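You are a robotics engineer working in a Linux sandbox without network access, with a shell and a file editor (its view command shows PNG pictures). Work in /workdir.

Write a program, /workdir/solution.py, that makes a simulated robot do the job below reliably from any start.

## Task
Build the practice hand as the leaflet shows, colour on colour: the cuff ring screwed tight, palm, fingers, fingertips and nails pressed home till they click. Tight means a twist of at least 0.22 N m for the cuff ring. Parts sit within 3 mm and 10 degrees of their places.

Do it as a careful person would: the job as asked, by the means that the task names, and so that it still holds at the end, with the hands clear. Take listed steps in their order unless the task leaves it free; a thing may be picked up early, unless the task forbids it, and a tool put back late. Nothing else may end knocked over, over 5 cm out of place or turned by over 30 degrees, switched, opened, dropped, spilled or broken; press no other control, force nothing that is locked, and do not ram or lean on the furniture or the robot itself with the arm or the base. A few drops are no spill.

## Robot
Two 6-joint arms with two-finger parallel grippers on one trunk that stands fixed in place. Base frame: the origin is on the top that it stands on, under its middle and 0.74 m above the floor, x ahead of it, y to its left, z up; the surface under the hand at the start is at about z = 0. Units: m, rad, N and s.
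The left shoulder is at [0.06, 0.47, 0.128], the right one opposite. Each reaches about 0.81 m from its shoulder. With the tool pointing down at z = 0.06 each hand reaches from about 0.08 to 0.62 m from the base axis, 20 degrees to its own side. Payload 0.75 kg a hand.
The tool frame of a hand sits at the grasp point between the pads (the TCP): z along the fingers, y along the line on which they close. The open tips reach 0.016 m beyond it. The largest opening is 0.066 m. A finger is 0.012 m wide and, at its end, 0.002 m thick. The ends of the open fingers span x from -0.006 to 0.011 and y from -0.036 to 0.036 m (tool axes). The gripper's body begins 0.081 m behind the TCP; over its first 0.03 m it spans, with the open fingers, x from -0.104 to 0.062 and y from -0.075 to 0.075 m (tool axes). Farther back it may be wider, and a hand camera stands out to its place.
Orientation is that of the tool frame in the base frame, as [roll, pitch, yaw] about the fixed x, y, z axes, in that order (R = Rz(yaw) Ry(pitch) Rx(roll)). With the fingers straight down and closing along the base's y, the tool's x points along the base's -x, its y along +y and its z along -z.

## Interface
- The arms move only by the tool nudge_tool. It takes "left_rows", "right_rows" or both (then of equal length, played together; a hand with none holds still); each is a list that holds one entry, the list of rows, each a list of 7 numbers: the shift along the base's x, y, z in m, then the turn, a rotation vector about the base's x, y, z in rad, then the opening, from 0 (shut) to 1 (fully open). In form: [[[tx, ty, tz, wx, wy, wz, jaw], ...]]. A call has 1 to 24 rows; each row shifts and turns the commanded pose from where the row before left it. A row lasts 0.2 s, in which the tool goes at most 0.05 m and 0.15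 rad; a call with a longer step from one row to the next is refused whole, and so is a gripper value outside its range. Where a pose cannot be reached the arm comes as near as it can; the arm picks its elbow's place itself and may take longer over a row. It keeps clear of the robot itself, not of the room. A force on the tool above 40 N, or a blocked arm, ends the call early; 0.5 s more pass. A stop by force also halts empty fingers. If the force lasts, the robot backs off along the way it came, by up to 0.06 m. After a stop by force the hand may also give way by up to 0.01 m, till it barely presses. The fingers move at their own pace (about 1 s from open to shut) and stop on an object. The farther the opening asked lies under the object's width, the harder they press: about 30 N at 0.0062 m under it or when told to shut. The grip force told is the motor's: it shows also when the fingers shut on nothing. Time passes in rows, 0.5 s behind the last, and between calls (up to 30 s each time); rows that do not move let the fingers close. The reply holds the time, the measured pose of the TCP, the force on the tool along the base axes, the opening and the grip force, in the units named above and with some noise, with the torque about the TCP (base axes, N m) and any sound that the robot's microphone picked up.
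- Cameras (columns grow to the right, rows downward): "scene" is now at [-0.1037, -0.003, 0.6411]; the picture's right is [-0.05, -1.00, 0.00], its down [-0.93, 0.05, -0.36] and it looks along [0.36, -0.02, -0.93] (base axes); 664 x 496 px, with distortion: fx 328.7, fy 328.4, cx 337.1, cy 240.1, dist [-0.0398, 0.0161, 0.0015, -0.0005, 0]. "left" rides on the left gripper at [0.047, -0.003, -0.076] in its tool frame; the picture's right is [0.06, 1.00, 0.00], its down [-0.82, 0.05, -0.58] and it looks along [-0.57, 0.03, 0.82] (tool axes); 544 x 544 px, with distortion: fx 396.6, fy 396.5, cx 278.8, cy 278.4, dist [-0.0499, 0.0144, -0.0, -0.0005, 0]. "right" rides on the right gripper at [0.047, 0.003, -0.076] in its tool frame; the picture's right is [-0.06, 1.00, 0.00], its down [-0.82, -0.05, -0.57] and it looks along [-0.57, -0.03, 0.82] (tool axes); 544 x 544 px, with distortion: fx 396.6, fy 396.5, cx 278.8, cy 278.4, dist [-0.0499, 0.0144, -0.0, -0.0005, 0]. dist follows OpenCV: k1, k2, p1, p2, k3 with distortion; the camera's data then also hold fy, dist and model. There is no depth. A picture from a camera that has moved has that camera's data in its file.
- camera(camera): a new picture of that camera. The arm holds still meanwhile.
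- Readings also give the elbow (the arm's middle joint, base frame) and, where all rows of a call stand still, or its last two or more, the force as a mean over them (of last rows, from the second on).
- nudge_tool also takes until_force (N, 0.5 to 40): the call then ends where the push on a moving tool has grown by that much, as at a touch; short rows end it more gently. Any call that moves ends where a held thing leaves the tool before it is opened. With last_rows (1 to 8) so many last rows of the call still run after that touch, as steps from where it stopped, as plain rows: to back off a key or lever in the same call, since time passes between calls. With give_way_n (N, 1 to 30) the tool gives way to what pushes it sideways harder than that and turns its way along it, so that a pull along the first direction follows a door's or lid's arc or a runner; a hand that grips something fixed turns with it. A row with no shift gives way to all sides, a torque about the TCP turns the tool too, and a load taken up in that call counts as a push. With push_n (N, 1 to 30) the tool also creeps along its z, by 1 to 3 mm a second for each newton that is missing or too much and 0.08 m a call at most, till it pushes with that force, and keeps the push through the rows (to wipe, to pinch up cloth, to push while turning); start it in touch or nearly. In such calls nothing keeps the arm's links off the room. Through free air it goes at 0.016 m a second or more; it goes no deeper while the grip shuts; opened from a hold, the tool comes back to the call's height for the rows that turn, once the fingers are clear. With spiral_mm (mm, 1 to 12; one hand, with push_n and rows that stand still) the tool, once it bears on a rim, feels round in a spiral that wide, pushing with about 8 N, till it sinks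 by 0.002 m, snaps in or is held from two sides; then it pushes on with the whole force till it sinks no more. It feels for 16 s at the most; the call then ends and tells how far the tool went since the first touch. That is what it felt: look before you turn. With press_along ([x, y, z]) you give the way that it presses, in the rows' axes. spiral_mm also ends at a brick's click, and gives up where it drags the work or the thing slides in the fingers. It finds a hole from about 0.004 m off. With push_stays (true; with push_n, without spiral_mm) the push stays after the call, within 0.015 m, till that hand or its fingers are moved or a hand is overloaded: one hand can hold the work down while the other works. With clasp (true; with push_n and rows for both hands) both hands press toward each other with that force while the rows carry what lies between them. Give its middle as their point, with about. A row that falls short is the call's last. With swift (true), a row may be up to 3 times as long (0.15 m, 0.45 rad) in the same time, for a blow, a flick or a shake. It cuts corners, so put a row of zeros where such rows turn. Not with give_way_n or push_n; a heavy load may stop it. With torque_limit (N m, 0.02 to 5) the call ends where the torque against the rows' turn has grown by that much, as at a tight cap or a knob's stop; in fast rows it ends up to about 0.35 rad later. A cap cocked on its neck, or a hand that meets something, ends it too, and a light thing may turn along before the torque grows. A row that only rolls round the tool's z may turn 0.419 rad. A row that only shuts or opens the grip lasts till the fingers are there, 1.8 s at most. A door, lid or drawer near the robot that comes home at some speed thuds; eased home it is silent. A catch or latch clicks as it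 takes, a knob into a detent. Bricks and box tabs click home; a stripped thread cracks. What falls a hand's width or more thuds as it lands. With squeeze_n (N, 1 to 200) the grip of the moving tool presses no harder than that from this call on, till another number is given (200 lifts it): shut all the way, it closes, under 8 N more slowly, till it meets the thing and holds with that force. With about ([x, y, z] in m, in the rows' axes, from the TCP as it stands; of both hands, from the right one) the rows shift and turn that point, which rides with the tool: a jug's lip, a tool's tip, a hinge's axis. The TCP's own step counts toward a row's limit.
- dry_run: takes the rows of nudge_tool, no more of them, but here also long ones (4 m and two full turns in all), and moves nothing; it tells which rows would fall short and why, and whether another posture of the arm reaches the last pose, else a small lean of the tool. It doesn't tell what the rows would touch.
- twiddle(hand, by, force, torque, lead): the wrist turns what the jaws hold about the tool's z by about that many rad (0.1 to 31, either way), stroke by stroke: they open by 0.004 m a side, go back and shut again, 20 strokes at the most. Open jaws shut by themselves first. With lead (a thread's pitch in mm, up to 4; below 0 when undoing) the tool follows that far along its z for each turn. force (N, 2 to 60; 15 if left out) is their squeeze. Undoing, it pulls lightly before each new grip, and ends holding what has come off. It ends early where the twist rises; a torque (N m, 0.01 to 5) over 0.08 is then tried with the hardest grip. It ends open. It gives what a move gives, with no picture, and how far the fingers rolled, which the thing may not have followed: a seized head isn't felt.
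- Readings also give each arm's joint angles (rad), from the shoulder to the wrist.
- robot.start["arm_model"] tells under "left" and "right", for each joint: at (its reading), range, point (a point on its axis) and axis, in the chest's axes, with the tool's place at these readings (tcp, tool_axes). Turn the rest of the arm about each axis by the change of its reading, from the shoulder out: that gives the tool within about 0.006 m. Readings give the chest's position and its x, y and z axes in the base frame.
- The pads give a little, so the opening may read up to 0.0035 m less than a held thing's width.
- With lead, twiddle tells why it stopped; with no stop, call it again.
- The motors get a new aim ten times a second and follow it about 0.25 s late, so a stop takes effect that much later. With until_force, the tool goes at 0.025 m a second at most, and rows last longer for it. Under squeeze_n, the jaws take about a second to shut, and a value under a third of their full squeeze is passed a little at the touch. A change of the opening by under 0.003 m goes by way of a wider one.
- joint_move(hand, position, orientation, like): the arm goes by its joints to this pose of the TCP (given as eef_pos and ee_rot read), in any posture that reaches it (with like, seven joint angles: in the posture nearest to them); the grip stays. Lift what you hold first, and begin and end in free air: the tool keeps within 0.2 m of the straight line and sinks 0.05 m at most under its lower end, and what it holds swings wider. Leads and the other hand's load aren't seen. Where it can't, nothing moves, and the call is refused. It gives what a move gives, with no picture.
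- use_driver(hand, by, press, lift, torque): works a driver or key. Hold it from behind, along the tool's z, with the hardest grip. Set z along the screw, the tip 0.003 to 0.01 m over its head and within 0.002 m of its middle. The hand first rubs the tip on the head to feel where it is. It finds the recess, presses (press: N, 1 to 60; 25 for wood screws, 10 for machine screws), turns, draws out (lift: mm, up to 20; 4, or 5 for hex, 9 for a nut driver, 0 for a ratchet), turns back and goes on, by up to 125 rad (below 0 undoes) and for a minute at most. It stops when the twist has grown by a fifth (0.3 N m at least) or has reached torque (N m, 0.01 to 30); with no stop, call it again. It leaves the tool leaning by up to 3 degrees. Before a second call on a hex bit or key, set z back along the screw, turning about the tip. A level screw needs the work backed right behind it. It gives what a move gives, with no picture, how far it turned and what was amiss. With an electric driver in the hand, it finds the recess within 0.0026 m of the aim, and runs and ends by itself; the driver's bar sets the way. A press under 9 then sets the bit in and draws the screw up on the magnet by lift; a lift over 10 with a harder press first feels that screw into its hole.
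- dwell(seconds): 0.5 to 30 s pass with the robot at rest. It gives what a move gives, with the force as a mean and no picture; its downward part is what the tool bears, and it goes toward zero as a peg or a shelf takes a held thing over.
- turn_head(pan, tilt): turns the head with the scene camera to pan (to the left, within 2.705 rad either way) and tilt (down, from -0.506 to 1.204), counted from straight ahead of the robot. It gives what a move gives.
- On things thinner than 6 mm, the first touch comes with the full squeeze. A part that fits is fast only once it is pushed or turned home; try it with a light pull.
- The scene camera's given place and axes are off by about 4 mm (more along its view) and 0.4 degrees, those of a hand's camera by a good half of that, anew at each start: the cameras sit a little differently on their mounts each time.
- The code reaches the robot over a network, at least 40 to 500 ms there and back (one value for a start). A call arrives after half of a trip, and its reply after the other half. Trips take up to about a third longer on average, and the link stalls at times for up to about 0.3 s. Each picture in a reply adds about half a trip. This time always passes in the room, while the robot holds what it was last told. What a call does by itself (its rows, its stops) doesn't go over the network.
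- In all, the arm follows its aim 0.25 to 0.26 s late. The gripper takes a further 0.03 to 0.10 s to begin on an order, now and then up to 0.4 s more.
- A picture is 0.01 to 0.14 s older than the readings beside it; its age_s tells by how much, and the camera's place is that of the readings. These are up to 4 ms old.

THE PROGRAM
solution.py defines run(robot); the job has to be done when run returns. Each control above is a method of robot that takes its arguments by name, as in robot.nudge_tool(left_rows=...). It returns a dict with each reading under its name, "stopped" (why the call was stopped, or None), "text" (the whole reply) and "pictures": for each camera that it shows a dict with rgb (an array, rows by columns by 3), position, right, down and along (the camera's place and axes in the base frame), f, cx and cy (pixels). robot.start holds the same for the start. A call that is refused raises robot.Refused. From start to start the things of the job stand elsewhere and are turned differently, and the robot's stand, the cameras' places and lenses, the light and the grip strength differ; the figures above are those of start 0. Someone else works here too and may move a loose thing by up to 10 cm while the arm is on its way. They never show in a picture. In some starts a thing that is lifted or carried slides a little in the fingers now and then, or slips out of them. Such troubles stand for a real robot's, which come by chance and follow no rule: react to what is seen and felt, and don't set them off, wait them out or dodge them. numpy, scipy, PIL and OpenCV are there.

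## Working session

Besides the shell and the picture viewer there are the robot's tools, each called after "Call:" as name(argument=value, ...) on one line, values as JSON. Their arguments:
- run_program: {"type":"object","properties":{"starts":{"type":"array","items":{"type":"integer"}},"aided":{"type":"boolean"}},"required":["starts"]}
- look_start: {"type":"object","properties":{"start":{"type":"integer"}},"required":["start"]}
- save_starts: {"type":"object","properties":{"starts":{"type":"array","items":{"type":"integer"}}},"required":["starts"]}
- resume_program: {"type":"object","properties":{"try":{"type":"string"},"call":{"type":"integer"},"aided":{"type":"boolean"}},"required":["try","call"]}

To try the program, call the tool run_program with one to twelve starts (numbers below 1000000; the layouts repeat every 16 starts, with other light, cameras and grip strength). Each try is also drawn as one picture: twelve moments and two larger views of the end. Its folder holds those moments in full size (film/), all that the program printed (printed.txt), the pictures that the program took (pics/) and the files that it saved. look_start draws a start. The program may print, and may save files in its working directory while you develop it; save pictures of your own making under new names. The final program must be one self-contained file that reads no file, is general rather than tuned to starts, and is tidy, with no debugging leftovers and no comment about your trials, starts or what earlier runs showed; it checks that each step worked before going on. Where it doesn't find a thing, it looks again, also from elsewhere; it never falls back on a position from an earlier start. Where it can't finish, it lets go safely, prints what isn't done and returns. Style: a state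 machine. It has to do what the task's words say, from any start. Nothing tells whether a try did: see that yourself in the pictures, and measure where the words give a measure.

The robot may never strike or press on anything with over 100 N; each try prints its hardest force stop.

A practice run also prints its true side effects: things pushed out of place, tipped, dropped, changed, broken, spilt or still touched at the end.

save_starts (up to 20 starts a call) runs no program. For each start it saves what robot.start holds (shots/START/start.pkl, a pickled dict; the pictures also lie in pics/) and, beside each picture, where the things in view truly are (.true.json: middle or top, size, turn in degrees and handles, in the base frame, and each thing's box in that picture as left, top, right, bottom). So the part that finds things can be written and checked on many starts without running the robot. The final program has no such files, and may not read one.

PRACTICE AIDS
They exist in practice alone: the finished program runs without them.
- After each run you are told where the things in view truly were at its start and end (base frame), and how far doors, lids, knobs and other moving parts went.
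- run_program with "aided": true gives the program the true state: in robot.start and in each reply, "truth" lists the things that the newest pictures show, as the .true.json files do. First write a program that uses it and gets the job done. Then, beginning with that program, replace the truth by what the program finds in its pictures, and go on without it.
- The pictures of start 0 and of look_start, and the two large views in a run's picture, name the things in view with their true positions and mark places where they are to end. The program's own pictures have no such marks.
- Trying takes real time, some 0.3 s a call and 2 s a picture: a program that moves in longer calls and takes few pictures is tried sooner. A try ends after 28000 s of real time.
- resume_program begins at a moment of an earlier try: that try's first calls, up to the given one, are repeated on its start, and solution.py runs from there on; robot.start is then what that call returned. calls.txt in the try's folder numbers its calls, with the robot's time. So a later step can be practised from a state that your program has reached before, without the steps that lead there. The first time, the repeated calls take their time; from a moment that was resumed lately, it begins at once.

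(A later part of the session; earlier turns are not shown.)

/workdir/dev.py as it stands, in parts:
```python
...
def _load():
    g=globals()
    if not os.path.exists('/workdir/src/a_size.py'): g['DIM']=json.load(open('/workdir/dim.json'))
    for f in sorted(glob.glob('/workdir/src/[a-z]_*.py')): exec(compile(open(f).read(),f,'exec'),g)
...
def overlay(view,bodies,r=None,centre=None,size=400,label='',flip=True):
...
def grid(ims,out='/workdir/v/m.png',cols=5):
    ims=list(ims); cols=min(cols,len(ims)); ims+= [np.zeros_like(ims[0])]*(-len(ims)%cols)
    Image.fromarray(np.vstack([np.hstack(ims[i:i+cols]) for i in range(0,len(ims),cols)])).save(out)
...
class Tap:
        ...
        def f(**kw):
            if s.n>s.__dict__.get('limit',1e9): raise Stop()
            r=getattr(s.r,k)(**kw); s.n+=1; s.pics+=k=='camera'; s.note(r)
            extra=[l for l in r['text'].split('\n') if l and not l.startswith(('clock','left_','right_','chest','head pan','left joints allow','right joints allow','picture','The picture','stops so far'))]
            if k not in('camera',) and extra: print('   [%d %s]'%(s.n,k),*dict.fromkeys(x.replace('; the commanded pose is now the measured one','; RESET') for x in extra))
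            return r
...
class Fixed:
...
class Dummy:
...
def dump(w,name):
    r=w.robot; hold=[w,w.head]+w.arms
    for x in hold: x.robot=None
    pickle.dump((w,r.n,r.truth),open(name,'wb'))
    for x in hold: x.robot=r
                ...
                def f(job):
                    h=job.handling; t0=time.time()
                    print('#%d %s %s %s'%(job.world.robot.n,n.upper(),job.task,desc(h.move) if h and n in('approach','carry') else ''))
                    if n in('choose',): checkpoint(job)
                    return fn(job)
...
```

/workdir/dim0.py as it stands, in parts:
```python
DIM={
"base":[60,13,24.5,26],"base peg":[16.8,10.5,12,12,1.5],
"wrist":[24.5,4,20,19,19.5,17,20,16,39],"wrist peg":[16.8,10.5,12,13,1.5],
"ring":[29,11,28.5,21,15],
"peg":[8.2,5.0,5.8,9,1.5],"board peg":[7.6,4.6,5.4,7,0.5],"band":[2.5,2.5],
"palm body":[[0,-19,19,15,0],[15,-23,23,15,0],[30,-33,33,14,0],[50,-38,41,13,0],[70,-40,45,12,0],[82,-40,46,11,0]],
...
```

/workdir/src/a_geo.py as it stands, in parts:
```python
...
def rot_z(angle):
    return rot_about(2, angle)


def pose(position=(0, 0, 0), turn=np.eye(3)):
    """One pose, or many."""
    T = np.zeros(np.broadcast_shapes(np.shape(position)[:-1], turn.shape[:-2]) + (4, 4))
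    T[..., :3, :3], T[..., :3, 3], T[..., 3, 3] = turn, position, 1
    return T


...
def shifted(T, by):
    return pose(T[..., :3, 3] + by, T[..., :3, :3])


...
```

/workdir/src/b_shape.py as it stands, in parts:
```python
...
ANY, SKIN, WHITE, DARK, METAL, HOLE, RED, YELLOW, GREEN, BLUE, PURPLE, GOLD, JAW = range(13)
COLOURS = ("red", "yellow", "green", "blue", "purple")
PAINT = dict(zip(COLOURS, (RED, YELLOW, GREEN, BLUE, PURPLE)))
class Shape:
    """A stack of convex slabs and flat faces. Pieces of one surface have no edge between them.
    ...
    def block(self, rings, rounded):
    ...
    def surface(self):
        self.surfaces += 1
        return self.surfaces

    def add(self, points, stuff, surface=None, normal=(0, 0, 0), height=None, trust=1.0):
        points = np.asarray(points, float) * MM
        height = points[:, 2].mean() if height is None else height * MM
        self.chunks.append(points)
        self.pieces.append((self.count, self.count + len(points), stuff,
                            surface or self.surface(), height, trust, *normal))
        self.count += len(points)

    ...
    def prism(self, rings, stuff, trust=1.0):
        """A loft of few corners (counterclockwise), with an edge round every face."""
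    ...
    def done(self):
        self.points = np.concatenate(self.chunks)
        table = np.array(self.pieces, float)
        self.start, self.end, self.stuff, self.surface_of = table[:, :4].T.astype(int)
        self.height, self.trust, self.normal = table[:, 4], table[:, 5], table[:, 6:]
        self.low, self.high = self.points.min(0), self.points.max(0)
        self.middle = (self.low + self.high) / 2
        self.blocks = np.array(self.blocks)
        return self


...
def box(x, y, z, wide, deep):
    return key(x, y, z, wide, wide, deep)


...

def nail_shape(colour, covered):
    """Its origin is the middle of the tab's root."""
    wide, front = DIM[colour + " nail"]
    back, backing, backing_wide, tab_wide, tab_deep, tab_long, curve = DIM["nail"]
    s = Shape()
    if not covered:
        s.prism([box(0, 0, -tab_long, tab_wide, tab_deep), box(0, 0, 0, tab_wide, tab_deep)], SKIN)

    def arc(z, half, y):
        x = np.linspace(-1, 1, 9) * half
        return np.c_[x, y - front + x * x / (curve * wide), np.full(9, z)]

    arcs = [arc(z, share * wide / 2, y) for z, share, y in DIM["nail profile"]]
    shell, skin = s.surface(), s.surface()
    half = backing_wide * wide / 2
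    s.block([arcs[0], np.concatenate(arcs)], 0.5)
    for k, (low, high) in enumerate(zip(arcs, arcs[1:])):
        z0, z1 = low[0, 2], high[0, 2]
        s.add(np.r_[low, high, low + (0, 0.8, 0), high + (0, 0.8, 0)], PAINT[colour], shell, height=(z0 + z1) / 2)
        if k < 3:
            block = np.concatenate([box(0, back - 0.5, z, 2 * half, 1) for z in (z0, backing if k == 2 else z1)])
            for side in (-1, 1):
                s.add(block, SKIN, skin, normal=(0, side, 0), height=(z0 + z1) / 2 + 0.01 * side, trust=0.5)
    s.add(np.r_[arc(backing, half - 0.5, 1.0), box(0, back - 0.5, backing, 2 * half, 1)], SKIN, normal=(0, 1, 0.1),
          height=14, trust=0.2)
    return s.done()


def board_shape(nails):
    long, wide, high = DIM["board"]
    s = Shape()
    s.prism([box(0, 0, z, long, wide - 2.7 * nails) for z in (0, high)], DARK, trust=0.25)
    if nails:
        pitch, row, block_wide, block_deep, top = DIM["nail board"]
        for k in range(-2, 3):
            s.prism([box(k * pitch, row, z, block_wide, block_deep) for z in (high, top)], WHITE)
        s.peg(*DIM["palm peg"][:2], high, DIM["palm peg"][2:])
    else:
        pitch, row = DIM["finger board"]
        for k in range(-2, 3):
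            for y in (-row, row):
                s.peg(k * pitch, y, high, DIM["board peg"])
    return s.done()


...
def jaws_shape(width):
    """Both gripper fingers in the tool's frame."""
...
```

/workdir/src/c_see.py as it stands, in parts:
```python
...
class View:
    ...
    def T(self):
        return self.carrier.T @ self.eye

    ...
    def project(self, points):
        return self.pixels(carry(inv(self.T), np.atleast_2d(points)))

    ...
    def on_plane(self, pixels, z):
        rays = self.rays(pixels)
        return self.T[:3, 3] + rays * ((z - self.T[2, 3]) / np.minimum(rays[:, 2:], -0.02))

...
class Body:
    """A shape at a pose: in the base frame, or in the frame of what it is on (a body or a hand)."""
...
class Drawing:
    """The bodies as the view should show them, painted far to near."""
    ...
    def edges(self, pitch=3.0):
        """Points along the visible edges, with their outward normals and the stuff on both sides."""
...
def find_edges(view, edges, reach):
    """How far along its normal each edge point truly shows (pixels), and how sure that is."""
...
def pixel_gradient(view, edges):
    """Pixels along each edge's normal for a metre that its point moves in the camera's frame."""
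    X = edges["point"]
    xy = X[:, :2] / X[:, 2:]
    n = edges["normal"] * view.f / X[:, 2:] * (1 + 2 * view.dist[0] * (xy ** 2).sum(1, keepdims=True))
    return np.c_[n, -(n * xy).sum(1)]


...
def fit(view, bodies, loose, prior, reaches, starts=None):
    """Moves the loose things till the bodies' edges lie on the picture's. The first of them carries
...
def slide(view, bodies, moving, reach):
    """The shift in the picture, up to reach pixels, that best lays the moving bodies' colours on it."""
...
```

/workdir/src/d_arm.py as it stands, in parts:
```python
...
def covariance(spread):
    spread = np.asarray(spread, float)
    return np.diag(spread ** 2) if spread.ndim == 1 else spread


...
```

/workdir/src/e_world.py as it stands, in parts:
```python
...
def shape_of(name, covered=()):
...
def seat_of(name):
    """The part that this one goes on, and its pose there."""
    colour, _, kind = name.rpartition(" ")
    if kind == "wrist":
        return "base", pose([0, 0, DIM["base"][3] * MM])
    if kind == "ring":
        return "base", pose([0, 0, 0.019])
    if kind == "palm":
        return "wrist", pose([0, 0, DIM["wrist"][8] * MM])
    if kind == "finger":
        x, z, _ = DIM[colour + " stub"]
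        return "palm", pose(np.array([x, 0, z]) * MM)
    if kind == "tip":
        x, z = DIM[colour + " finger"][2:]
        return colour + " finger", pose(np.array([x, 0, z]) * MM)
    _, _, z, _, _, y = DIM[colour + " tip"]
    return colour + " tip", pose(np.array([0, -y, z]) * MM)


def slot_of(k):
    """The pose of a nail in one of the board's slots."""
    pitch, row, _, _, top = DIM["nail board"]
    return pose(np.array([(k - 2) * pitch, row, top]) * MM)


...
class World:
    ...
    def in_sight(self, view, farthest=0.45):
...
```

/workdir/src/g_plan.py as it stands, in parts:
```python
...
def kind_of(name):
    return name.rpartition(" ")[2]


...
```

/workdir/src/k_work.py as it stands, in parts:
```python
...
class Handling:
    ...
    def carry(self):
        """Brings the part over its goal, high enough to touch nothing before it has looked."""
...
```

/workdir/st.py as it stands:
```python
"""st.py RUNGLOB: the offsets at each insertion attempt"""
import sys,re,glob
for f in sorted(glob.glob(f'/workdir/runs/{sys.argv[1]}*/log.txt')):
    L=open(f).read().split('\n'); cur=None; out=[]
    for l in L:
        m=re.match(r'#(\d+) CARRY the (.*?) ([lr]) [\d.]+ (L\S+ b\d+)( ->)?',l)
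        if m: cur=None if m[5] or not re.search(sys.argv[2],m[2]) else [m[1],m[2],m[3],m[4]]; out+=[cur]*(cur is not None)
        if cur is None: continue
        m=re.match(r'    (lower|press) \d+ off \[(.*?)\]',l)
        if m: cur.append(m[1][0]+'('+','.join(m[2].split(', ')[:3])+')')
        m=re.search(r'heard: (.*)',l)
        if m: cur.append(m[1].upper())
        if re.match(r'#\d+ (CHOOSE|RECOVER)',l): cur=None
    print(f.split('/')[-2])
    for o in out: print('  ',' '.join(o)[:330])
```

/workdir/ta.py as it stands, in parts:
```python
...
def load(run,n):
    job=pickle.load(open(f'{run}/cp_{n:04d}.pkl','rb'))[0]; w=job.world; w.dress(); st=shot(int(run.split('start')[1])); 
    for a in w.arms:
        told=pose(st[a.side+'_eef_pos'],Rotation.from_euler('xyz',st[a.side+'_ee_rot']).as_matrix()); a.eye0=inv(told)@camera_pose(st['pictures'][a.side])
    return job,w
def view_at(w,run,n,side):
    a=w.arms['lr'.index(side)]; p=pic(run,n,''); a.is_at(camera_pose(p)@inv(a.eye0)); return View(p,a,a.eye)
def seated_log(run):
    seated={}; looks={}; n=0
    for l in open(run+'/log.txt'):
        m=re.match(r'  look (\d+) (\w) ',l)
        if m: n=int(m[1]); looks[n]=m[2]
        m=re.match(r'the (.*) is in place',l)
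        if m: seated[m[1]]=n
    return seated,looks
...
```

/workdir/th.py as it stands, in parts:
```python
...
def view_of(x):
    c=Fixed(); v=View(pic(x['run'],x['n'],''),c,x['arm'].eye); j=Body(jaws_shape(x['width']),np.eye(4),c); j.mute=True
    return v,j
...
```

View /workdir/v/m.png

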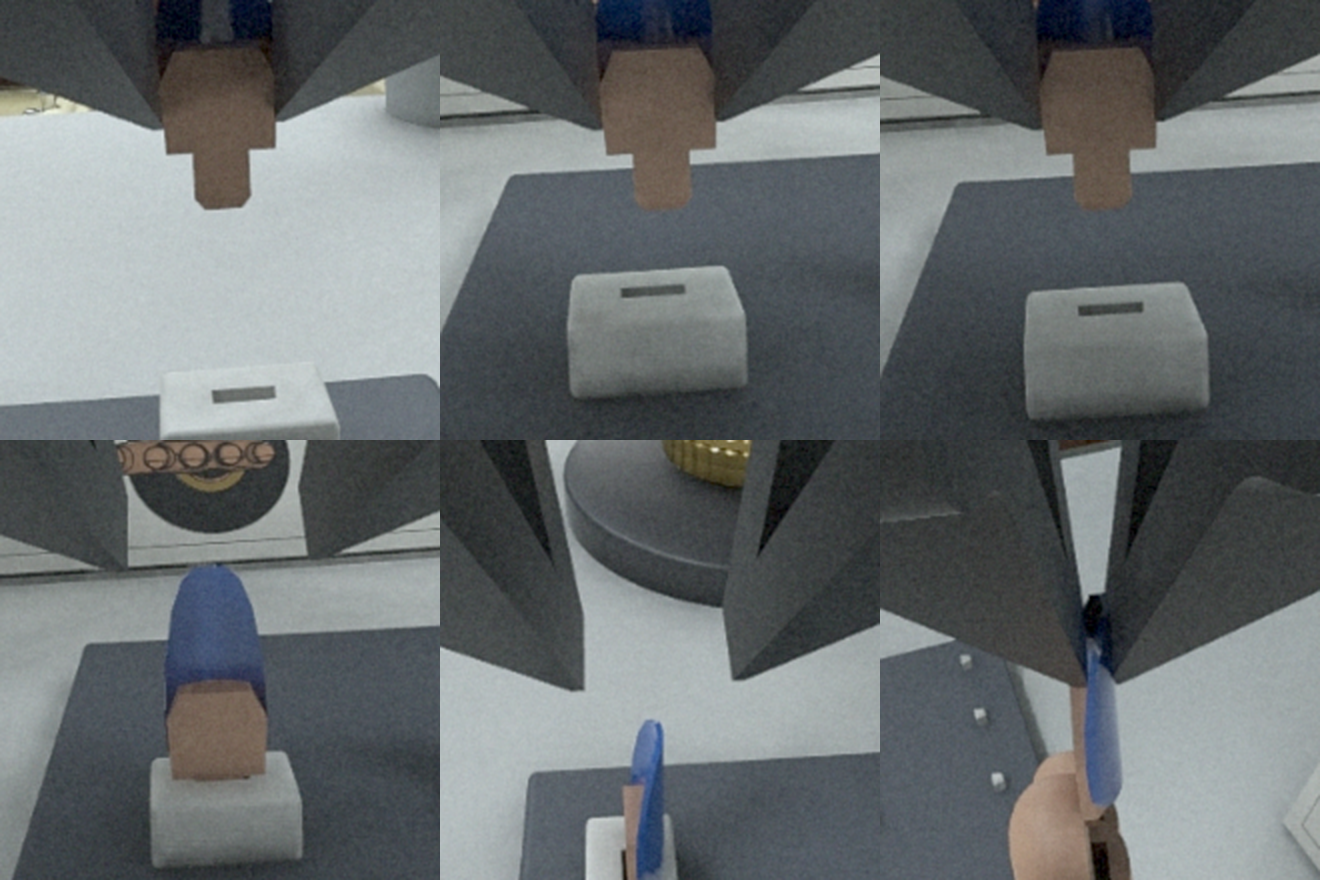

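```bash
cd /workdir; ls old; cat $(find . -name ba.py | head -1) | head -80
```

```text
an.py
an2.py
an3.py
an4.py
ba.py
bj.py
dev.py
src_0040
src_0200
src_0300
survey_run.py
t1.py
t2.py
t3.py
xp.py
"""bundle adjustment of cameras, bodies and dimensions; state kept in ba.pkl"""
import dev
from dev import *
import copy
def toolT(r,h): return pose(r[h+'_eef_pos'],Rotation.from_euler('xyz',r[h+'_ee_rot']).as_matrix())
def leaves(x,path=()):
    if isinstance(x,(list,tuple)): return [p for i,y in enumerate(x) for p in leaves(y,path+(i,))]
    return [path]
def get(p):
    x=DIM
    for k in p: x=x[k]
    return x
def put(p,v):
    x=DIM
    for k in p[:-1]: x=x[k]
    x[p[-1]]=v
D0={}; exec(open('dim0.py').read(),D0); D0=D0['DIM']
for k in D0:
    if k not in DIM or len(leaves(DIM[k]))!=len(leaves(D0[k])): DIM[k]=copy.deepcopy(D0[k])
for k in list(DIM):
    if k not in D0: del DIM[k]
def sigma(p):
    k=p[0]
    if k=='jaw': return 0
    if k=='finger profile': return [0,.05,.3,.5][p[2]]
    if k=='nail profile': return [0 if p[1]<len(DIM[k])-1 else 1,.15,1][p[2]]
    if k in('palm body','palm thumb'): return 0 if p[2]==0 else 4 if p[2]<4 else 1
    if k=='tip' and p[1]==0: return .3
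    if k=='nail' and p[1] in (2,6): return .2
    return 3 if k.endswith('board') else 1.5
PAR=[(k,)+p for k in DIM for p in leaves(DIM[k]) if sigma((k,)+p)>0]
def d0(p):
    x=D0
    for k in p: x=x[k]
    return x
dev.GAMMA=float(os.environ.get('G',dev.GAMMA))
RUNS=sys.argv[1].split(',')
S=pickle.load(open('ba.pkl','rb')) if os.path.exists('ba.pkl') else dict(cam={},body={})
pics=[]; TR={}
for run in RUNS:
    L=loadlog(run); T={}
    for t,r,c in L:
        T.update({x['name']:x for x in r.get('truth',[])})
    T.pop('leaflet',None); TR[run]=T
    mount={}
    for i,t,c,p,r in logpics(L):
        if c!='scene' and c+'_grip_width' in r: pics.append((run,i,t,c,p,r))
names=sorted({n for T in TR.values() for n in T})
def mkbodies(run,shapes):
    out=[]
    for n,x in TR[run].items():
        if (run,n) not in S['body']: S['body'][run,n]=true_pose(x,shapes[n])
        b=Body(shapes[n],S['body'][run,n]); b.name=n; out.append(b)
    return out
JAWS={}
def jaws(run,c,v,r):
    if (run,c) not in JAWS:
        b=Body(jaws_shape(r[c+'_grip_width']),inv(inv(toolT(r,c))@View(r['pictures'][c]).T),spread=[.002]*3+[.004]*3,held=True)
        T=v.T.copy(); fit(v,[b],[1e-6]*6,(14,10,6,4,3,2)); v.T=T; JAWS[run,c]=b.T
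    b=Body(jaws_shape(r[c+'_grip_width']),JAWS[run,c],held=True,mute=True); b.name='jaws'; return b
def near(v,bodies,far=.33):
    out=[]
    for b in bodies:
        X=carry(b.in_camera(v),b.shape.middle); R=norm(b.shape.high-b.shape.low)/2
        if X[2]>-R and norm(X[:2])<R+.95*max(X[2],0)+.01 and norm(X)<far+R: out.append(b)
    return out
def sweep(reach,dims=True):
    shapes={n:builder(n) for n in names}; dP={n:{} for n in names}
    if dims:
        for m,p in enumerate(PAR):
            v=get(p); h=.02*min(1,sigma(p)); put(p,v+h)
            for n in names:
                if p[0].split()[0] in COLOURS and p[0].split()[1]!='stub' and not n.startswith(p[0].split()[0]): continue
                if p[0].startswith('palm') and 'palm' not in n or p[0]=='finger profile' and 'banded finger' not in n: continue
                d=(builder(n).points-shapes[n].points)/h
                if abs(d).max()>1e-9: dP[n][m]=d
            put(p,v)
    keys=[(run,n) for run in RUNS for n in TR[run]]; nb=3*len(keys); n=nb+len(PAR)
    H=np.zeros((n,n)); g0=np.zeros(n); back=[]; res={}
    for run,i,t,c,p,r in pics:
```

```bash
cd /workdir; python3 - <<'E'
import json
p='src/b_shape.py'; s=open(p).read()
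a=s.index('def nail_shape'); b=s.index('def board_shape')
s=s[:a]+'''def nail_shape(colour, covered):
    """Its origin is the middle of the tab's root."""
    wide, front = DIM[colour + " nail"]
    back, curve = DIM["nail"]
    s = Shape()
    if not covered:
        tab_wide, deep, long, bevel = DIM["tab"]
        s.prism([box(0, 0, -long, tab_wide - 2 * bevel, deep - 0.6), box(0, 0, bevel - long, tab_wide, deep),
                 box(0, 0, 0, tab_wide, deep)], SKIN)

    def arc(z, half, y):
        x = np.linspace(-1, 1, 9) * half
        return np.c_[x, y - front + x * x / (curve * wide), np.full(9, z)]

    arcs = [arc(z, share * wide / 2, y) for z, share, y in DIM["nail profile"]]
    shell, skin = s.surface(), s.surface()
    s.block([arcs[0], np.concatenate(arcs)], 0.5)
    for low, high in zip(arcs, arcs[1:]):
        s.add(np.r_[low, high, low + (0, 0.8, 0), high + (0, 0.8, 0)], PAINT[colour], shell)
    backing = np.concatenate([box(0, back - 0.7, z, share * wide, 1.4) for z, share in DIM["backing"]])
    s.add(backing, SKIN, skin, normal=(0, -1, 0), height=-3, trust=0.7)
    s.add(backing, SKIN, skin, normal=(0, 1, 0), height=99, trust=0.7)
    return s.done()


'''+s[b:]
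s=s.replace('''        pitch, row, block_wide, block_deep, top = DIM["nail board"]
        for k in range(-2, 3):
            s.prism([box(k * pitch, row, z, block_wide, block_deep) for z in (high, top)], WHITE)
''','''        pitch, row, top = DIM["nail board"]
        block_wide, block_deep, aside, slot_wide, slot_deep = DIM["nail block"]
        for k in range(-2, 3):
            s.prism([box(k * pitch, row + aside, z, block_wide, block_deep) for z in (high, top)], WHITE)
            s.add(box(k * pitch, row, top + 0.02, slot_wide, slot_deep), HOLE, normal=UP)
''')
open(p,'w').write(s)
p='src/e_world.py'; s=open(p).read()
s=s.replace('pitch, row, _, _, top = DIM["nail board"]','pitch, row, top = DIM["nail board"]')
s=s.replace('return "wrist", pose([0, 0, DIM["wrist"][8] * MM])','return "wrist", pose(np.array([-0.65, 0, DIM["wrist"][8] + 0.25]) * MM)')
s=s.replace('return "palm", pose(np.array([x, 0, z]) * MM)','return "palm", pose(np.array([x, 0, z + 0.2]) * MM)')
open(p,'w').write(s)
D=json.load(open('dim.json')); json.dump(D,open('old/dim_0300.json','w'))
D['nail']=[1.15,.94]; D['tab']=[6,1.6,6,1]; D['backing']=[[0,.86],[7,.86],[11.2,.62]]
for c in 'red yellow green blue purple'.split(): D[c+' nail'][1]=round(D[c+' nail'][1]+.8,2)
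D['nail board']=[48,-34.3,18]; D['nail block']=[19.3,13.6,-.7,7.1,2]
json.dump(D,open('dim.json','w'))
E
grep -n "far = " src/c_see.py
```

```text
131:            far = np.abs(s.height - eye[2]) - (s.stuff == JAW)
```

```bash
cd /workdir; python3 - <<'E'
p='src/b_shape.py'; s=open(p).read()
s=s.replace('''    def add(self, points, stuff, surface=None, normal=(0, 0, 0), height=None, trust=1.0):
''','''    def add(self, points, stuff, surface=None, normal=(0, 0, 0), height=None, trust=1.0, ahead=0.0):
''').replace('surface or self.surface(), height, trust, *normal))','surface or self.surface(), height, trust, ahead * MM, *normal))')
s=s.replace('self.height, self.trust, self.normal = table[:, 4], table[:, 5], table[:, 6:]','(self.height, self.trust, self.ahead), self.normal = table[:, 4:7].T, table[:, 7:]')
s=s.replace('''    s.add(backing, SKIN, skin, normal=(0, -1, 0), height=-3, trust=0.7)
    s.add(backing, SKIN, skin, normal=(0, 1, 0), height=99, trust=0.7)
''','''    for side in (-1, 1):
        s.add(backing, SKIN, skin, normal=(0, side, 0), trust=0.7, ahead=8 * side)
''')
open(p,'w').write(s)
p='src/c_see.py'; s=open(p).read()
s=s.replace('far = np.abs(s.height - eye[2]) - (s.stuff == JAW)','far = np.abs(s.height - eye[2]) - s.ahead - (s.stuff == JAW)')
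open(p,'w').write(s)
E
cat > ba2.py <<'E'
"""refits dimensions to rigid groups of bodies in single pictures; cases: view, hiders, members() -> [(name,covered,T)], T"""
from ta import *
import dev,copy
def get(p):
    x=DIM
    for k in p: x=x[k]
    return x
def put(p,v): get(p[:-1])[p[-1]]=v
def bodies_of(c):
    root=Body(None,c['T']); return root,[Body(shape_of(n,cov),T,root) for n,cov,T in c['members']()]
def adjust(cases,PAR,rounds=6):
    P=list(PAR); D0=np.array([get(p) for p in P]); S=np.array([PAR[p] for p in P])
    for it in range(rounds):
        shape_of.cache_clear(); E=[]
        for c in cases:
            root,B=bodies_of(c); v=c['view']
            fit(v,B+c['hiders'],[v.carrier,root],covariance([1e-6]*6+c['spread']),(5,3,2,2),[v.carrier.T,c['T0']]); c['T']=root.T; c['match']=[round(b.match,2) for b in B]
            d=Drawing(v,B+c['hiders']); e=d.edges(2); off,sc=find_edges(v,e,3); E.append((d,e,off,sc,pixel_gradient(v,e),[]))
        for p in P:
            x=get(p); h=.02*min(1,PAR[p]); put(p,x+h); shape_of.cache_clear()
            for c,(d,e,off,sc,g,cols) in zip(cases,E):
                _,B=bodies_of(c); cloud=np.concatenate([carry(inv(c['view'].T)@b.place,b.shape.points) for b in B+c['hiders']]); dd=(cloud-d.cloud)/h
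                a,b,t=e['corners']; cols.append(((dd[a]*(1-t)+dd[b]*t)*g).sum(1))
            put(p,x)
        shape_of.cache_clear(); H=np.diag(1/S**2); r=(D0-np.array([get(p) for p in P]))/S**2
        for c,(d,e,off,sc,g,cols) in zip(cases,E):
            v=c['view']; G=g@v.T[:3,:3].T; A=np.c_[G,np.cross(carry(v.T,e['point'])-c['T'][:3,3],G),(e['inside']!=e['outside'])]; J=np.array(cols).T
            w=sc*e['trust']/(1+(off/1.2)**2)**2*(min(c['match'])>.35); Pi=np.diag(1/np.r_[c['spread'],.15]**2); Haa=A.T@(A*w[:,None])+Pi; Hja=J.T@(A*w[:,None]); K=Hja@np.linalg.inv(Haa)
            H+=J.T@(J*w[:,None])-K@Hja.T; r+=J.T@(w*off)-K@(A.T@(w*off)+Pi@np.r_[gap(c['T0'],c['T']),0])
        for p,x in zip(P,np.linalg.solve(H,r)): put(p,round(get(p)+float(x),3))
        print(it,np.mean([c['match'][0] for c in cases]).round(3),len(cases),flush=True)
    shape_of.cache_clear()
    for k in dict.fromkeys(p[0] for p in P): print(k,DIM[k])
def show(cases,size=380,cols=5,r=90):
    ims=[]
    for c in cases:
        _,B=bodies_of(c); v=c['view']; ims.append(overlay(v,B+c['hiders'],r=r,centre=v.project(B[0].middle)[0],size=size,label=c['label']+str(c['match'])))
    grid(ims,cols=cols)
E
cat > t.py <<'E'
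from ba2 import *
cases=[]
for x in pickle.load(open('v/held.pkl','rb')):
    if kind_of(x['name'])!='nail': continue
    v,j=view_of(x); T=inv(x['hold'].pose); b=Body(shape_of(x['name']),T); sp=[.002,.001,.003,.06,.06,.06]
    fit(v,[j,b],[v.carrier,b],covariance([1e-6]*6+sp),(14,9,6,4,3,2))
    if sum(c['label'].startswith('%s %d'%(x['run'][-2:],x['first'])) for c in cases)<4: cases.append(dict(view=v,hiders=[j],members=lambda n=x['name']:[(n,(),np.eye(4))],T=b.T,T0=b.T,spread=sp,label='%s %d %d'%(x['run'][-2:],x['first'],x['n'])))
for run in sorted(glob.glob('runs/031*')):
    seated,looks=seated_log(run); L=open(run+'/log.txt').read(); cps=[int(f[-8:-4]) for f in sorted(glob.glob(run+'/cp_*'))]; held={x['n'] for x in pickle.load(open('v/held.pkl','rb')) if x['run']==run}
    for n,side,name in dict.fromkeys(re.findall(r'  look (\d+) (\w) ok \|(\w+ nail) m[^|\n]*\n',L)):
        n=int(n)
        if n in held or n>cps[-1]: continue
        job,w=load(run,min(c for c in cps if c>=n) if n<cps[0] or seated.get(name,1e9)<=n or n==746 else max(c for c in cps if c<=n))
        if name not in w.things or w[name].on is None: continue
        t=w[name]; v=view_at(w,run,n,side); a=v.carrier; T=v.T; c=Fixed(); c.T=a.T; v.carrier=c; j=Body(jaws_shape(.066 if n<cps[0] else .018),np.eye(4),c); j.mute=True
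        if t.on.kind=='board':
            k=int(round(t.T[0,3]/.048))+2; turn=pose(turn=rot_z(np.pi*(t.T[0,0]<0))); mem=lambda name=name,k=k,turn=turn:[(name,('tab',),np.eye(4)),('nail board',(),inv(slot_of(k)@turn))]
        else: mem=lambda name=name,tip=t.on.name:[(name,('tab',),np.eye(4)),(tip,(name,),inv(seat_of(name)[1]))]
        sp=[.005]*3+[.02]*3; case=dict(view=v,hiders=[j],members=mem,T=t.place,spread=sp,label='%s %d'%(run[-2:],n)); root,B=bodies_of(case)
        sh,sc=slide(v,B+[j],B[:1],50); p=B[0].middle; root.T=shifted(root.T,v.on_plane(v.project(p)+sh,p[2])[0]-p)
        fit(v,B+[j],[c,root],covariance([1e-6]*6+sp),(9,6,4,3,2)); case['T']=case['T0']=root.T; cases.append(case)
PAR={('nail',0):1,('nail',1):.2,**{('tab',k):1 for k in range(4)},**{('backing',k,1):.1 for k in range(3)},('backing',1,0):2,('backing',2,0):2,('nail board',1):1,('nail board',2):.5,**{('nail block',k):1 for k in range(5)}}
for c in COLOURS: PAR[c+' nail',0]=.6; PAR[c+' nail',1]=.4
for k in range(10): PAR['nail profile',k,1]=.05; PAR['nail profile',k,2]=.2
adjust(cases,PAR); json.dump(DIM,open('v/dim_new.json','w'))
show(cases[::max(1,len(cases)//20)][:20],size=330)
E
time python3 t.py
```

```text
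0 0.637 87
1 0.672 87
2 0.684 87
3 0.691 87
4 0.695 87
5 0.696 87
nail [1.128, 0.978]
tab [6.724, 2.499, 6.702, 1.421]
backing [[0, 0.925], [7.727, 0.997], [12.02, 0.76]]
nail board [48, -33.943, 17.623]
nail block [19.654, 13.654, -0.283, 7.475, 2.826]
red nail [16.624, 5.714]
yellow nail [14.368, 4.73]
green nail [14.979, 5.076]
blue nail [13.994, 4.767]
purple nail [13.014, 4.357]
nail profile [[0.0, 0.638, 0.186], [2.0, 0.873, -0.119], [4.5, 1.02, -0.008], [9.0, 1.038, -0.064], [13.0, 1.009, -0.022], [17.0, 0.965, 0.014], [22.0, 0.872, 0.08], [26.0, 0.716, 0.111], [28.5, 0.434, 0.152], [29.01, 0.197, 0.273]]
real	0m18.527s
user	0m18.687s
sys	0m0.707s
```

View /workdir/v/m.png

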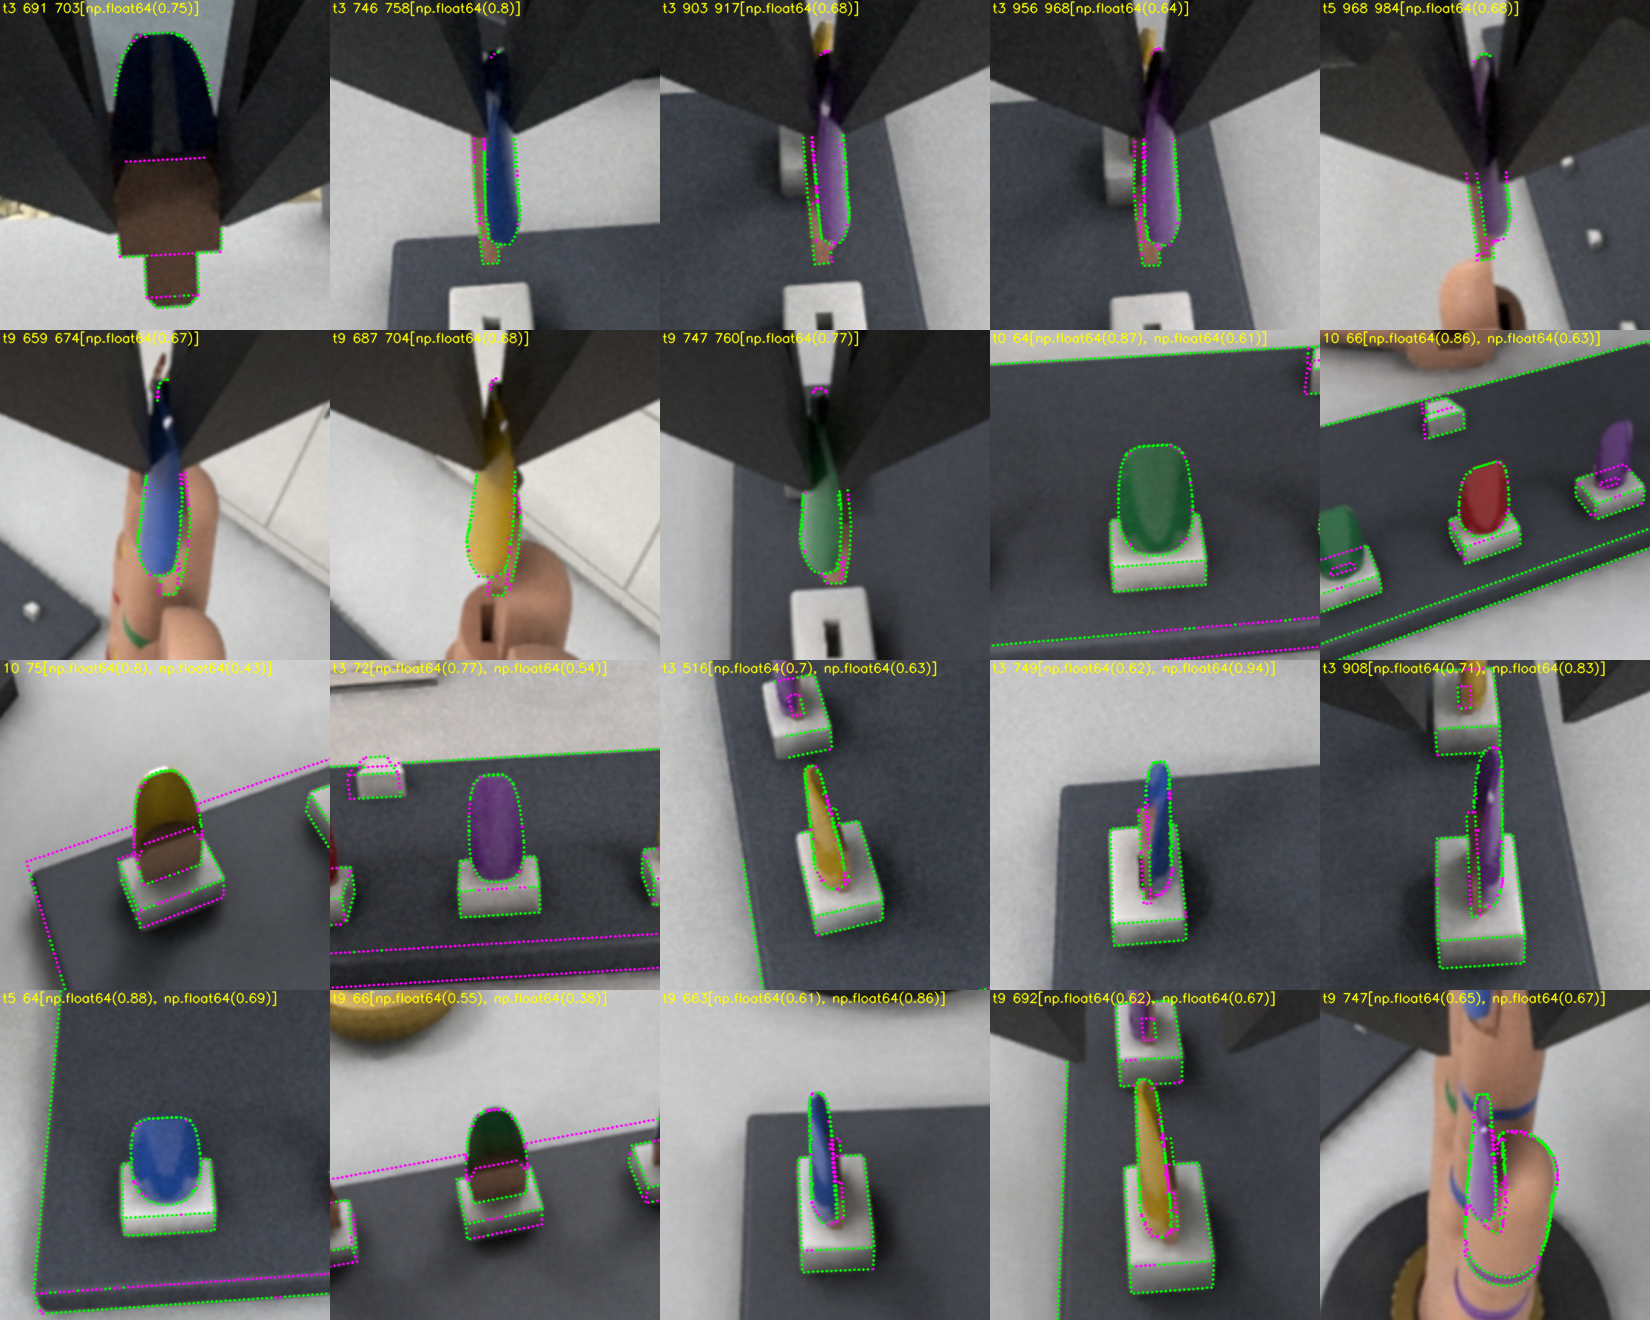

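```bash
cd /workdir; python3 - <<'E'
import json
D=json.load(open('v/dim_new.json'))
def r(x): return [r(y) for y in x] if isinstance(x,list) else round(x,2)
D={k:r(v) for k,v in D.items()}; D['tab']=[6.5,2.3,6.5,1.4]; D['nail board']=[48,-34,17.7]; D['nail block']=[19.6,13.6,-.3,7.4,2.7]; D['backing']=[[0,.92],[7.7,.98],[12,.76]]; D['nail']=[1.15,.98]
json.dump(D,open('dim.json','w'))
E
python3 lg.py 031_start10 250 420 | cut -c1-130 | head -30; grep -h "palm m" runs/031_start10/log.txt | cut -c1-40 | head -30 | tr '\n' ';'
```

```text
    run missing [] bad [('base',[6.5,-0.6,-6.3],0,0),('red finger',[8.3,-1.7,-0.6],-1,0),('red tip',[7.4,-1.3,0.1],0,0),('green ti
#256 APPROACH the palm r 5.1 L72 b90
the palm: the palm is not where it was
#267 RECOVER the palm
    run missing [] bad [('base',[6.6,-0.6,-6.3],0,0),('red finger',[8.3,-1.6,-0.6],-1,0),('red tip',[7.4,-1.2,0.1],0,0),('green ti
#274 APPROACH the palm r 8 L72 b90
the palm: the palm is not where it was
#285 RECOVER the palm
    run missing [] bad [('base',[6.6,-0.6,-6.3],0,0),('red finger',[8.3,-1.6,-0.6],-1,0),('red tip',[7.5,-1.2,0.1],0,0),('green ti
#292 APPROACH the palm r 9.4 L50 b90
the palm: the palm is not where it was
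#303 RECOVER the palm
    run missing [] bad [('base',[6.7,-0.6,-6.3],0,0),('red finger',[8.3,-1.6,-0.6],-1,0),('red tip',[7.5,-1.2,0.1],0,0),('green ti
#310 APPROACH the palm r 11.3 L72 b90
the palm: the palm is not where it was
#321 RECOVER the palm
    run missing [] bad [('base',[6.7,-0.6,-6.3],0,0),('red finger',[8.3,-1.6,-0.6],-1,0),('red tip',[7.5,-1.1,0.1],0,0),('green ti
#328 APPROACH the palm r 12.9 L50 b90
the palm: the palm is not where it was
#339 RECOVER the palm
    run missing [] bad [('base',[6.8,-0.5,-6.3],0,0),('red finger',[8.3,-1.6,-0.6],-1,0),('red tip',[7.5,-1.1,0.1],0,0),('green ti
#346 APPROACH the palm r 15.1 L72 b90
the palm: the palm is not where it was
#357 RECOVER the palm
    run missing [] bad [('base',[6.7,-0.6,-6.3],0,0),('red finger',[8.3,-1.6,-0.6],-1,0),('red tip',[7.5,-1.1,0.1],0,0),('green ti
#364 APPROACH the palm r 16.2 L50 b90
the palm: the palm is not where it was
#375 RECOVER the palm
#378 FINISH the palm
Not done: palm,red finger,yellow finger,green finger,blue finger,purple finger,red tip,yellow tip,green tip,blue tip,purple tip,re
  look 54 r ok |palm m0.73 n184 d[-0.1, ;  look 241 r ok |palm m0.81 n197 d[0.9, ;  look 241 r ok |palm m0.81 n196 d[0.0, ;  look 243 r ok |palm m0.76 n174 d[-0.0,;  look 256 r ok |palm m0.75 n264 d[0.2, ;  look 259 r ok |palm m0.80 n154 d[1.0, ;  look 259 r ok |palm m0.80 n154 d[0.0, ;  look 261 r ok |palm m0.81 n202 d[-0.1,;  look 274 r ok |palm m0.63 n142 d[2.0, ;  look 277 r ok |palm m0.79 n156 d[1.2, ;  look 277 r ok |palm m0.79 n158 d[0.0, ;  look 279 r ok |palm m0.76 n207 d[-0.3,;  look 292 r ok |palm m0.65 n181 d[2.9, ;  look 295 r ok |palm m0.77 n213 d[0.1, ;  look 295 r ok |palm m0.77 n216 d[0.0, ;  look 297 r ok |palm m0.66 n128 d[0.8, ;  look 310 r ok |palm m0.71 n271 d[0.5, ;  look 313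 r ok |palm m0.82 n149 d[0.0, ;  look 313 r ok |palm m0.81 n151 d[-0.0,;  look 315 r ok |palm m0.70 n213 d[-0.0,;  look 328 r ok |palm m0.63 n148 d[3.0, ;  look 331 r ok |palm m0.81 n211 d[0.7, ;  look 331 r ok |palm m0.81 n210 d[0.0, ;  look 333 r ok |palm m0.73 n140 d[-0.2,;  look 346 r ok |palm m0.69 n185 d[-0.1,;  look 349 r ok |palm m0.80 n156 d[0.0, ;  look 349 r ok |palm m0.80 n158 d[0.0, ;  look 351 r ok |palm m0.74 n216 d[0.3, ;  look 364 r ok |palm m0.71 n207 d[2.9, ;  look 367 r ok |palm m0.80 n208 d[0.2, ;
```

```bash
cd /workdir; cat > tpalm.py <<'E'
from ba2 import *
def palm_cases():
  cases=[]
  for run in sorted(glob.glob('runs/031*')):
    seated,looks=seated_log(run); L=open(run+'/log.txt').read(); cps=[int(f[-8:-4]) for f in sorted(glob.glob(run+'/cp_*'))]; held={x['n'] for x in pickle.load(open('v/held.pkl','rb')) if x['run']==run}
    for n,side in dict.fromkeys(re.findall(r'  look (\d+) (\w) ok [^\n]*\|palm m',L)):
        n=int(n)
        if n>cps[-1] or n in held and n<seated.get('palm',0)+1: continue
        job,w=load(run,min(c for c in cps if c>=n) if n<cps[0] or seated.get('palm',1e9)==n else max(c for c in cps if c<=n))
        t=w['palm']; v=view_at(w,run,n,side); a=v.carrier; c=Fixed(); c.T=a.T; v.carrier=c; j=Body(jaws_shape(.055 if n not in held else .018),np.eye(4),c); j.mute=True
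        if n in held: continue
        sp=[.005]*3+[.02]*3; cov=tuple(k for k in PARTS if 'finger' in k and seated.get(k,1e9)<=n)
        hid=[Body(o.shape,o.place) for o in w.in_sight(v) if o is not t and o.kind not in('board','leaflet')]
        for h in hid: h.mute=True
        case=dict(view=v,hiders=hid+[j],members=lambda cov=cov:[('palm',cov,np.eye(4))],T=t.place,spread=sp,label='%s %d'%(run[-2:],n)); root,B=bodies_of(case)
        sh,sc=slide(v,B+[j],B[:1],30); p=B[0].middle; root.T=shifted(root.T,v.on_plane(v.project(p)+sh,p[2])[0]-p)
        fit(v,B+[j],[c,root],covariance([1e-6]*6+sp),(9,6,4,3,2)); case['T']=case['T0']=root.T; case['match']=[round(float(B[0].match),2)]; cases.append(case)
  return cases
if __name__=='__main__':
    cases=palm_cases(); print(len(cases)); show(cases[::2][:15],size=330,r=190)
E
python3 tpalm.py
```

```text
46
```

View /workdir/v/m.png

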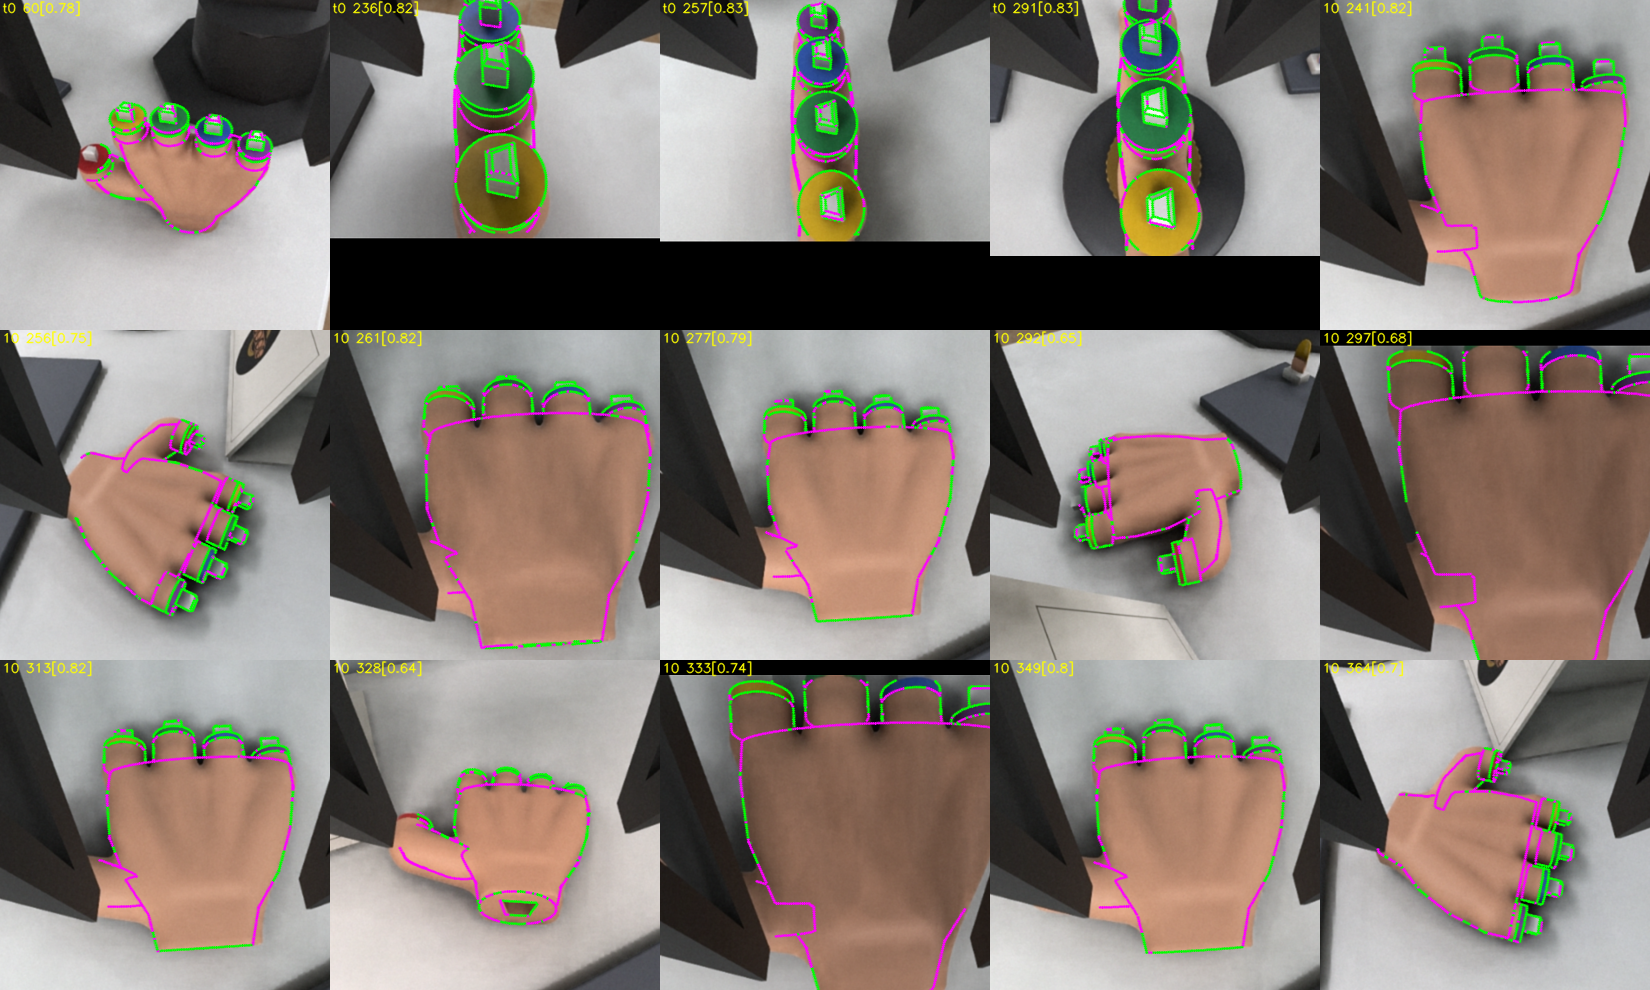

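```bash
cd /workdir; grep -E "APPROACH the palm|settle 2[6-9]|settle 3[0-9]" runs/031_start10/log.txt | tr '\n' ' '; cat > t.py <<'E'
from tpalm import *
DIM['palm body']=[[0,-20,21,16.1,0],[12,-21.5,22.5,16.2,0],[20,-26,27,16,0],[32,-33,35,15.1,0],[50,-39.8,42,13.8,0],[70,-41.3,46.3,12.9,0],[82,-40.1,46.1,11,0]]
DIM['palm thumb']=[[13,-28,-16,4,0],[17,-46,-16,9,0],[22,-60,-18,12,0],[28,-70,-22,12.5,0],[35,-75,-36,11.5,0],[42,-76,-52,11,0]]
cases=palm_cases()
import dev
ps=dev.palm_shape
def strong(cov):
    s=ps(cov); s.trust[(s.trust<.06)]=.5; return s
dev.palm_shape=strong
PAR={}
for k in('palm body','palm thumb'):
    for i in range(len(DIM[k])):
        for j in (1,2,3): PAR[k,i,j]=2.5 if j<3 else 1.5
PAR['palm thumb',0,0]=2
for c in cases: c['spread']=[.005]*3+[.02]*3
adjust(cases,PAR,5); json.dump(DIM,open('v/dim_new.json','w'))
show([c for c in cases if c['label'].split()[1] in('60','241','256','292','328','364','274','54','310','346')][:10],size=330,r=150)
E
python3 t.py
```

```text
#235 APPROACH the palm r 10.1 L54 b90 ->(0.10,0.18) #256 APPROACH the palm r 5.1 L72 b90     settle 267 [-1.5, 4.0, 1.9] #274 APPROACH the palm r 8.0 L72 b90     settle 285 [-0.1, 5.3, 8.4] #292 APPROACH the palm r 9.4 L50 b90     settle 303 [3.0, 2.7, 12.9] #310 APPROACH the palm r 11.3 L72 b90     settle 321 [1.2, 5.1, 8.9] #328 APPROACH the palm r 12.9 L50 b90     settle 339 [2.5, 2.2, 13.2] #346 APPROACH the palm r 15.1 L72 b90     settle 357 [1.5, 5.1, 8.9] #364 APPROACH the palm r 16.2 L50 b90     settle 375 [2.9, 1.6, 13.3] 0 0.641 46
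1 0.648 46
2 0.653 46
3 0.66 46
4 0.663 46
palm body [[0, -19.786, 22.078, 15.854, 0], [12, -22.094, 23.326, 16.899, 0], [20, -26.501, 28.473, 16.252, 0], [32, -32.95, 34.832, 15.333, 0], [50, -39.699, 42.464, 13.979, 0], [70, -41.174, 46.425, 12.622, 0], [82, -41.387, 47.562, 10.996, 0]]
palm thumb [[11.697, -26.119, -15.928, 1.198, 0], [17, -50.41, -15.248, 7.8, 0], [22, -65.627, -16.667, 10.173, 0], [28, -73.231, -22.629, 12.615, 0], [35, -76.17, -35.25, 12.71, 0], [42, -76.193, -49.622, 9.659, 0]]
```

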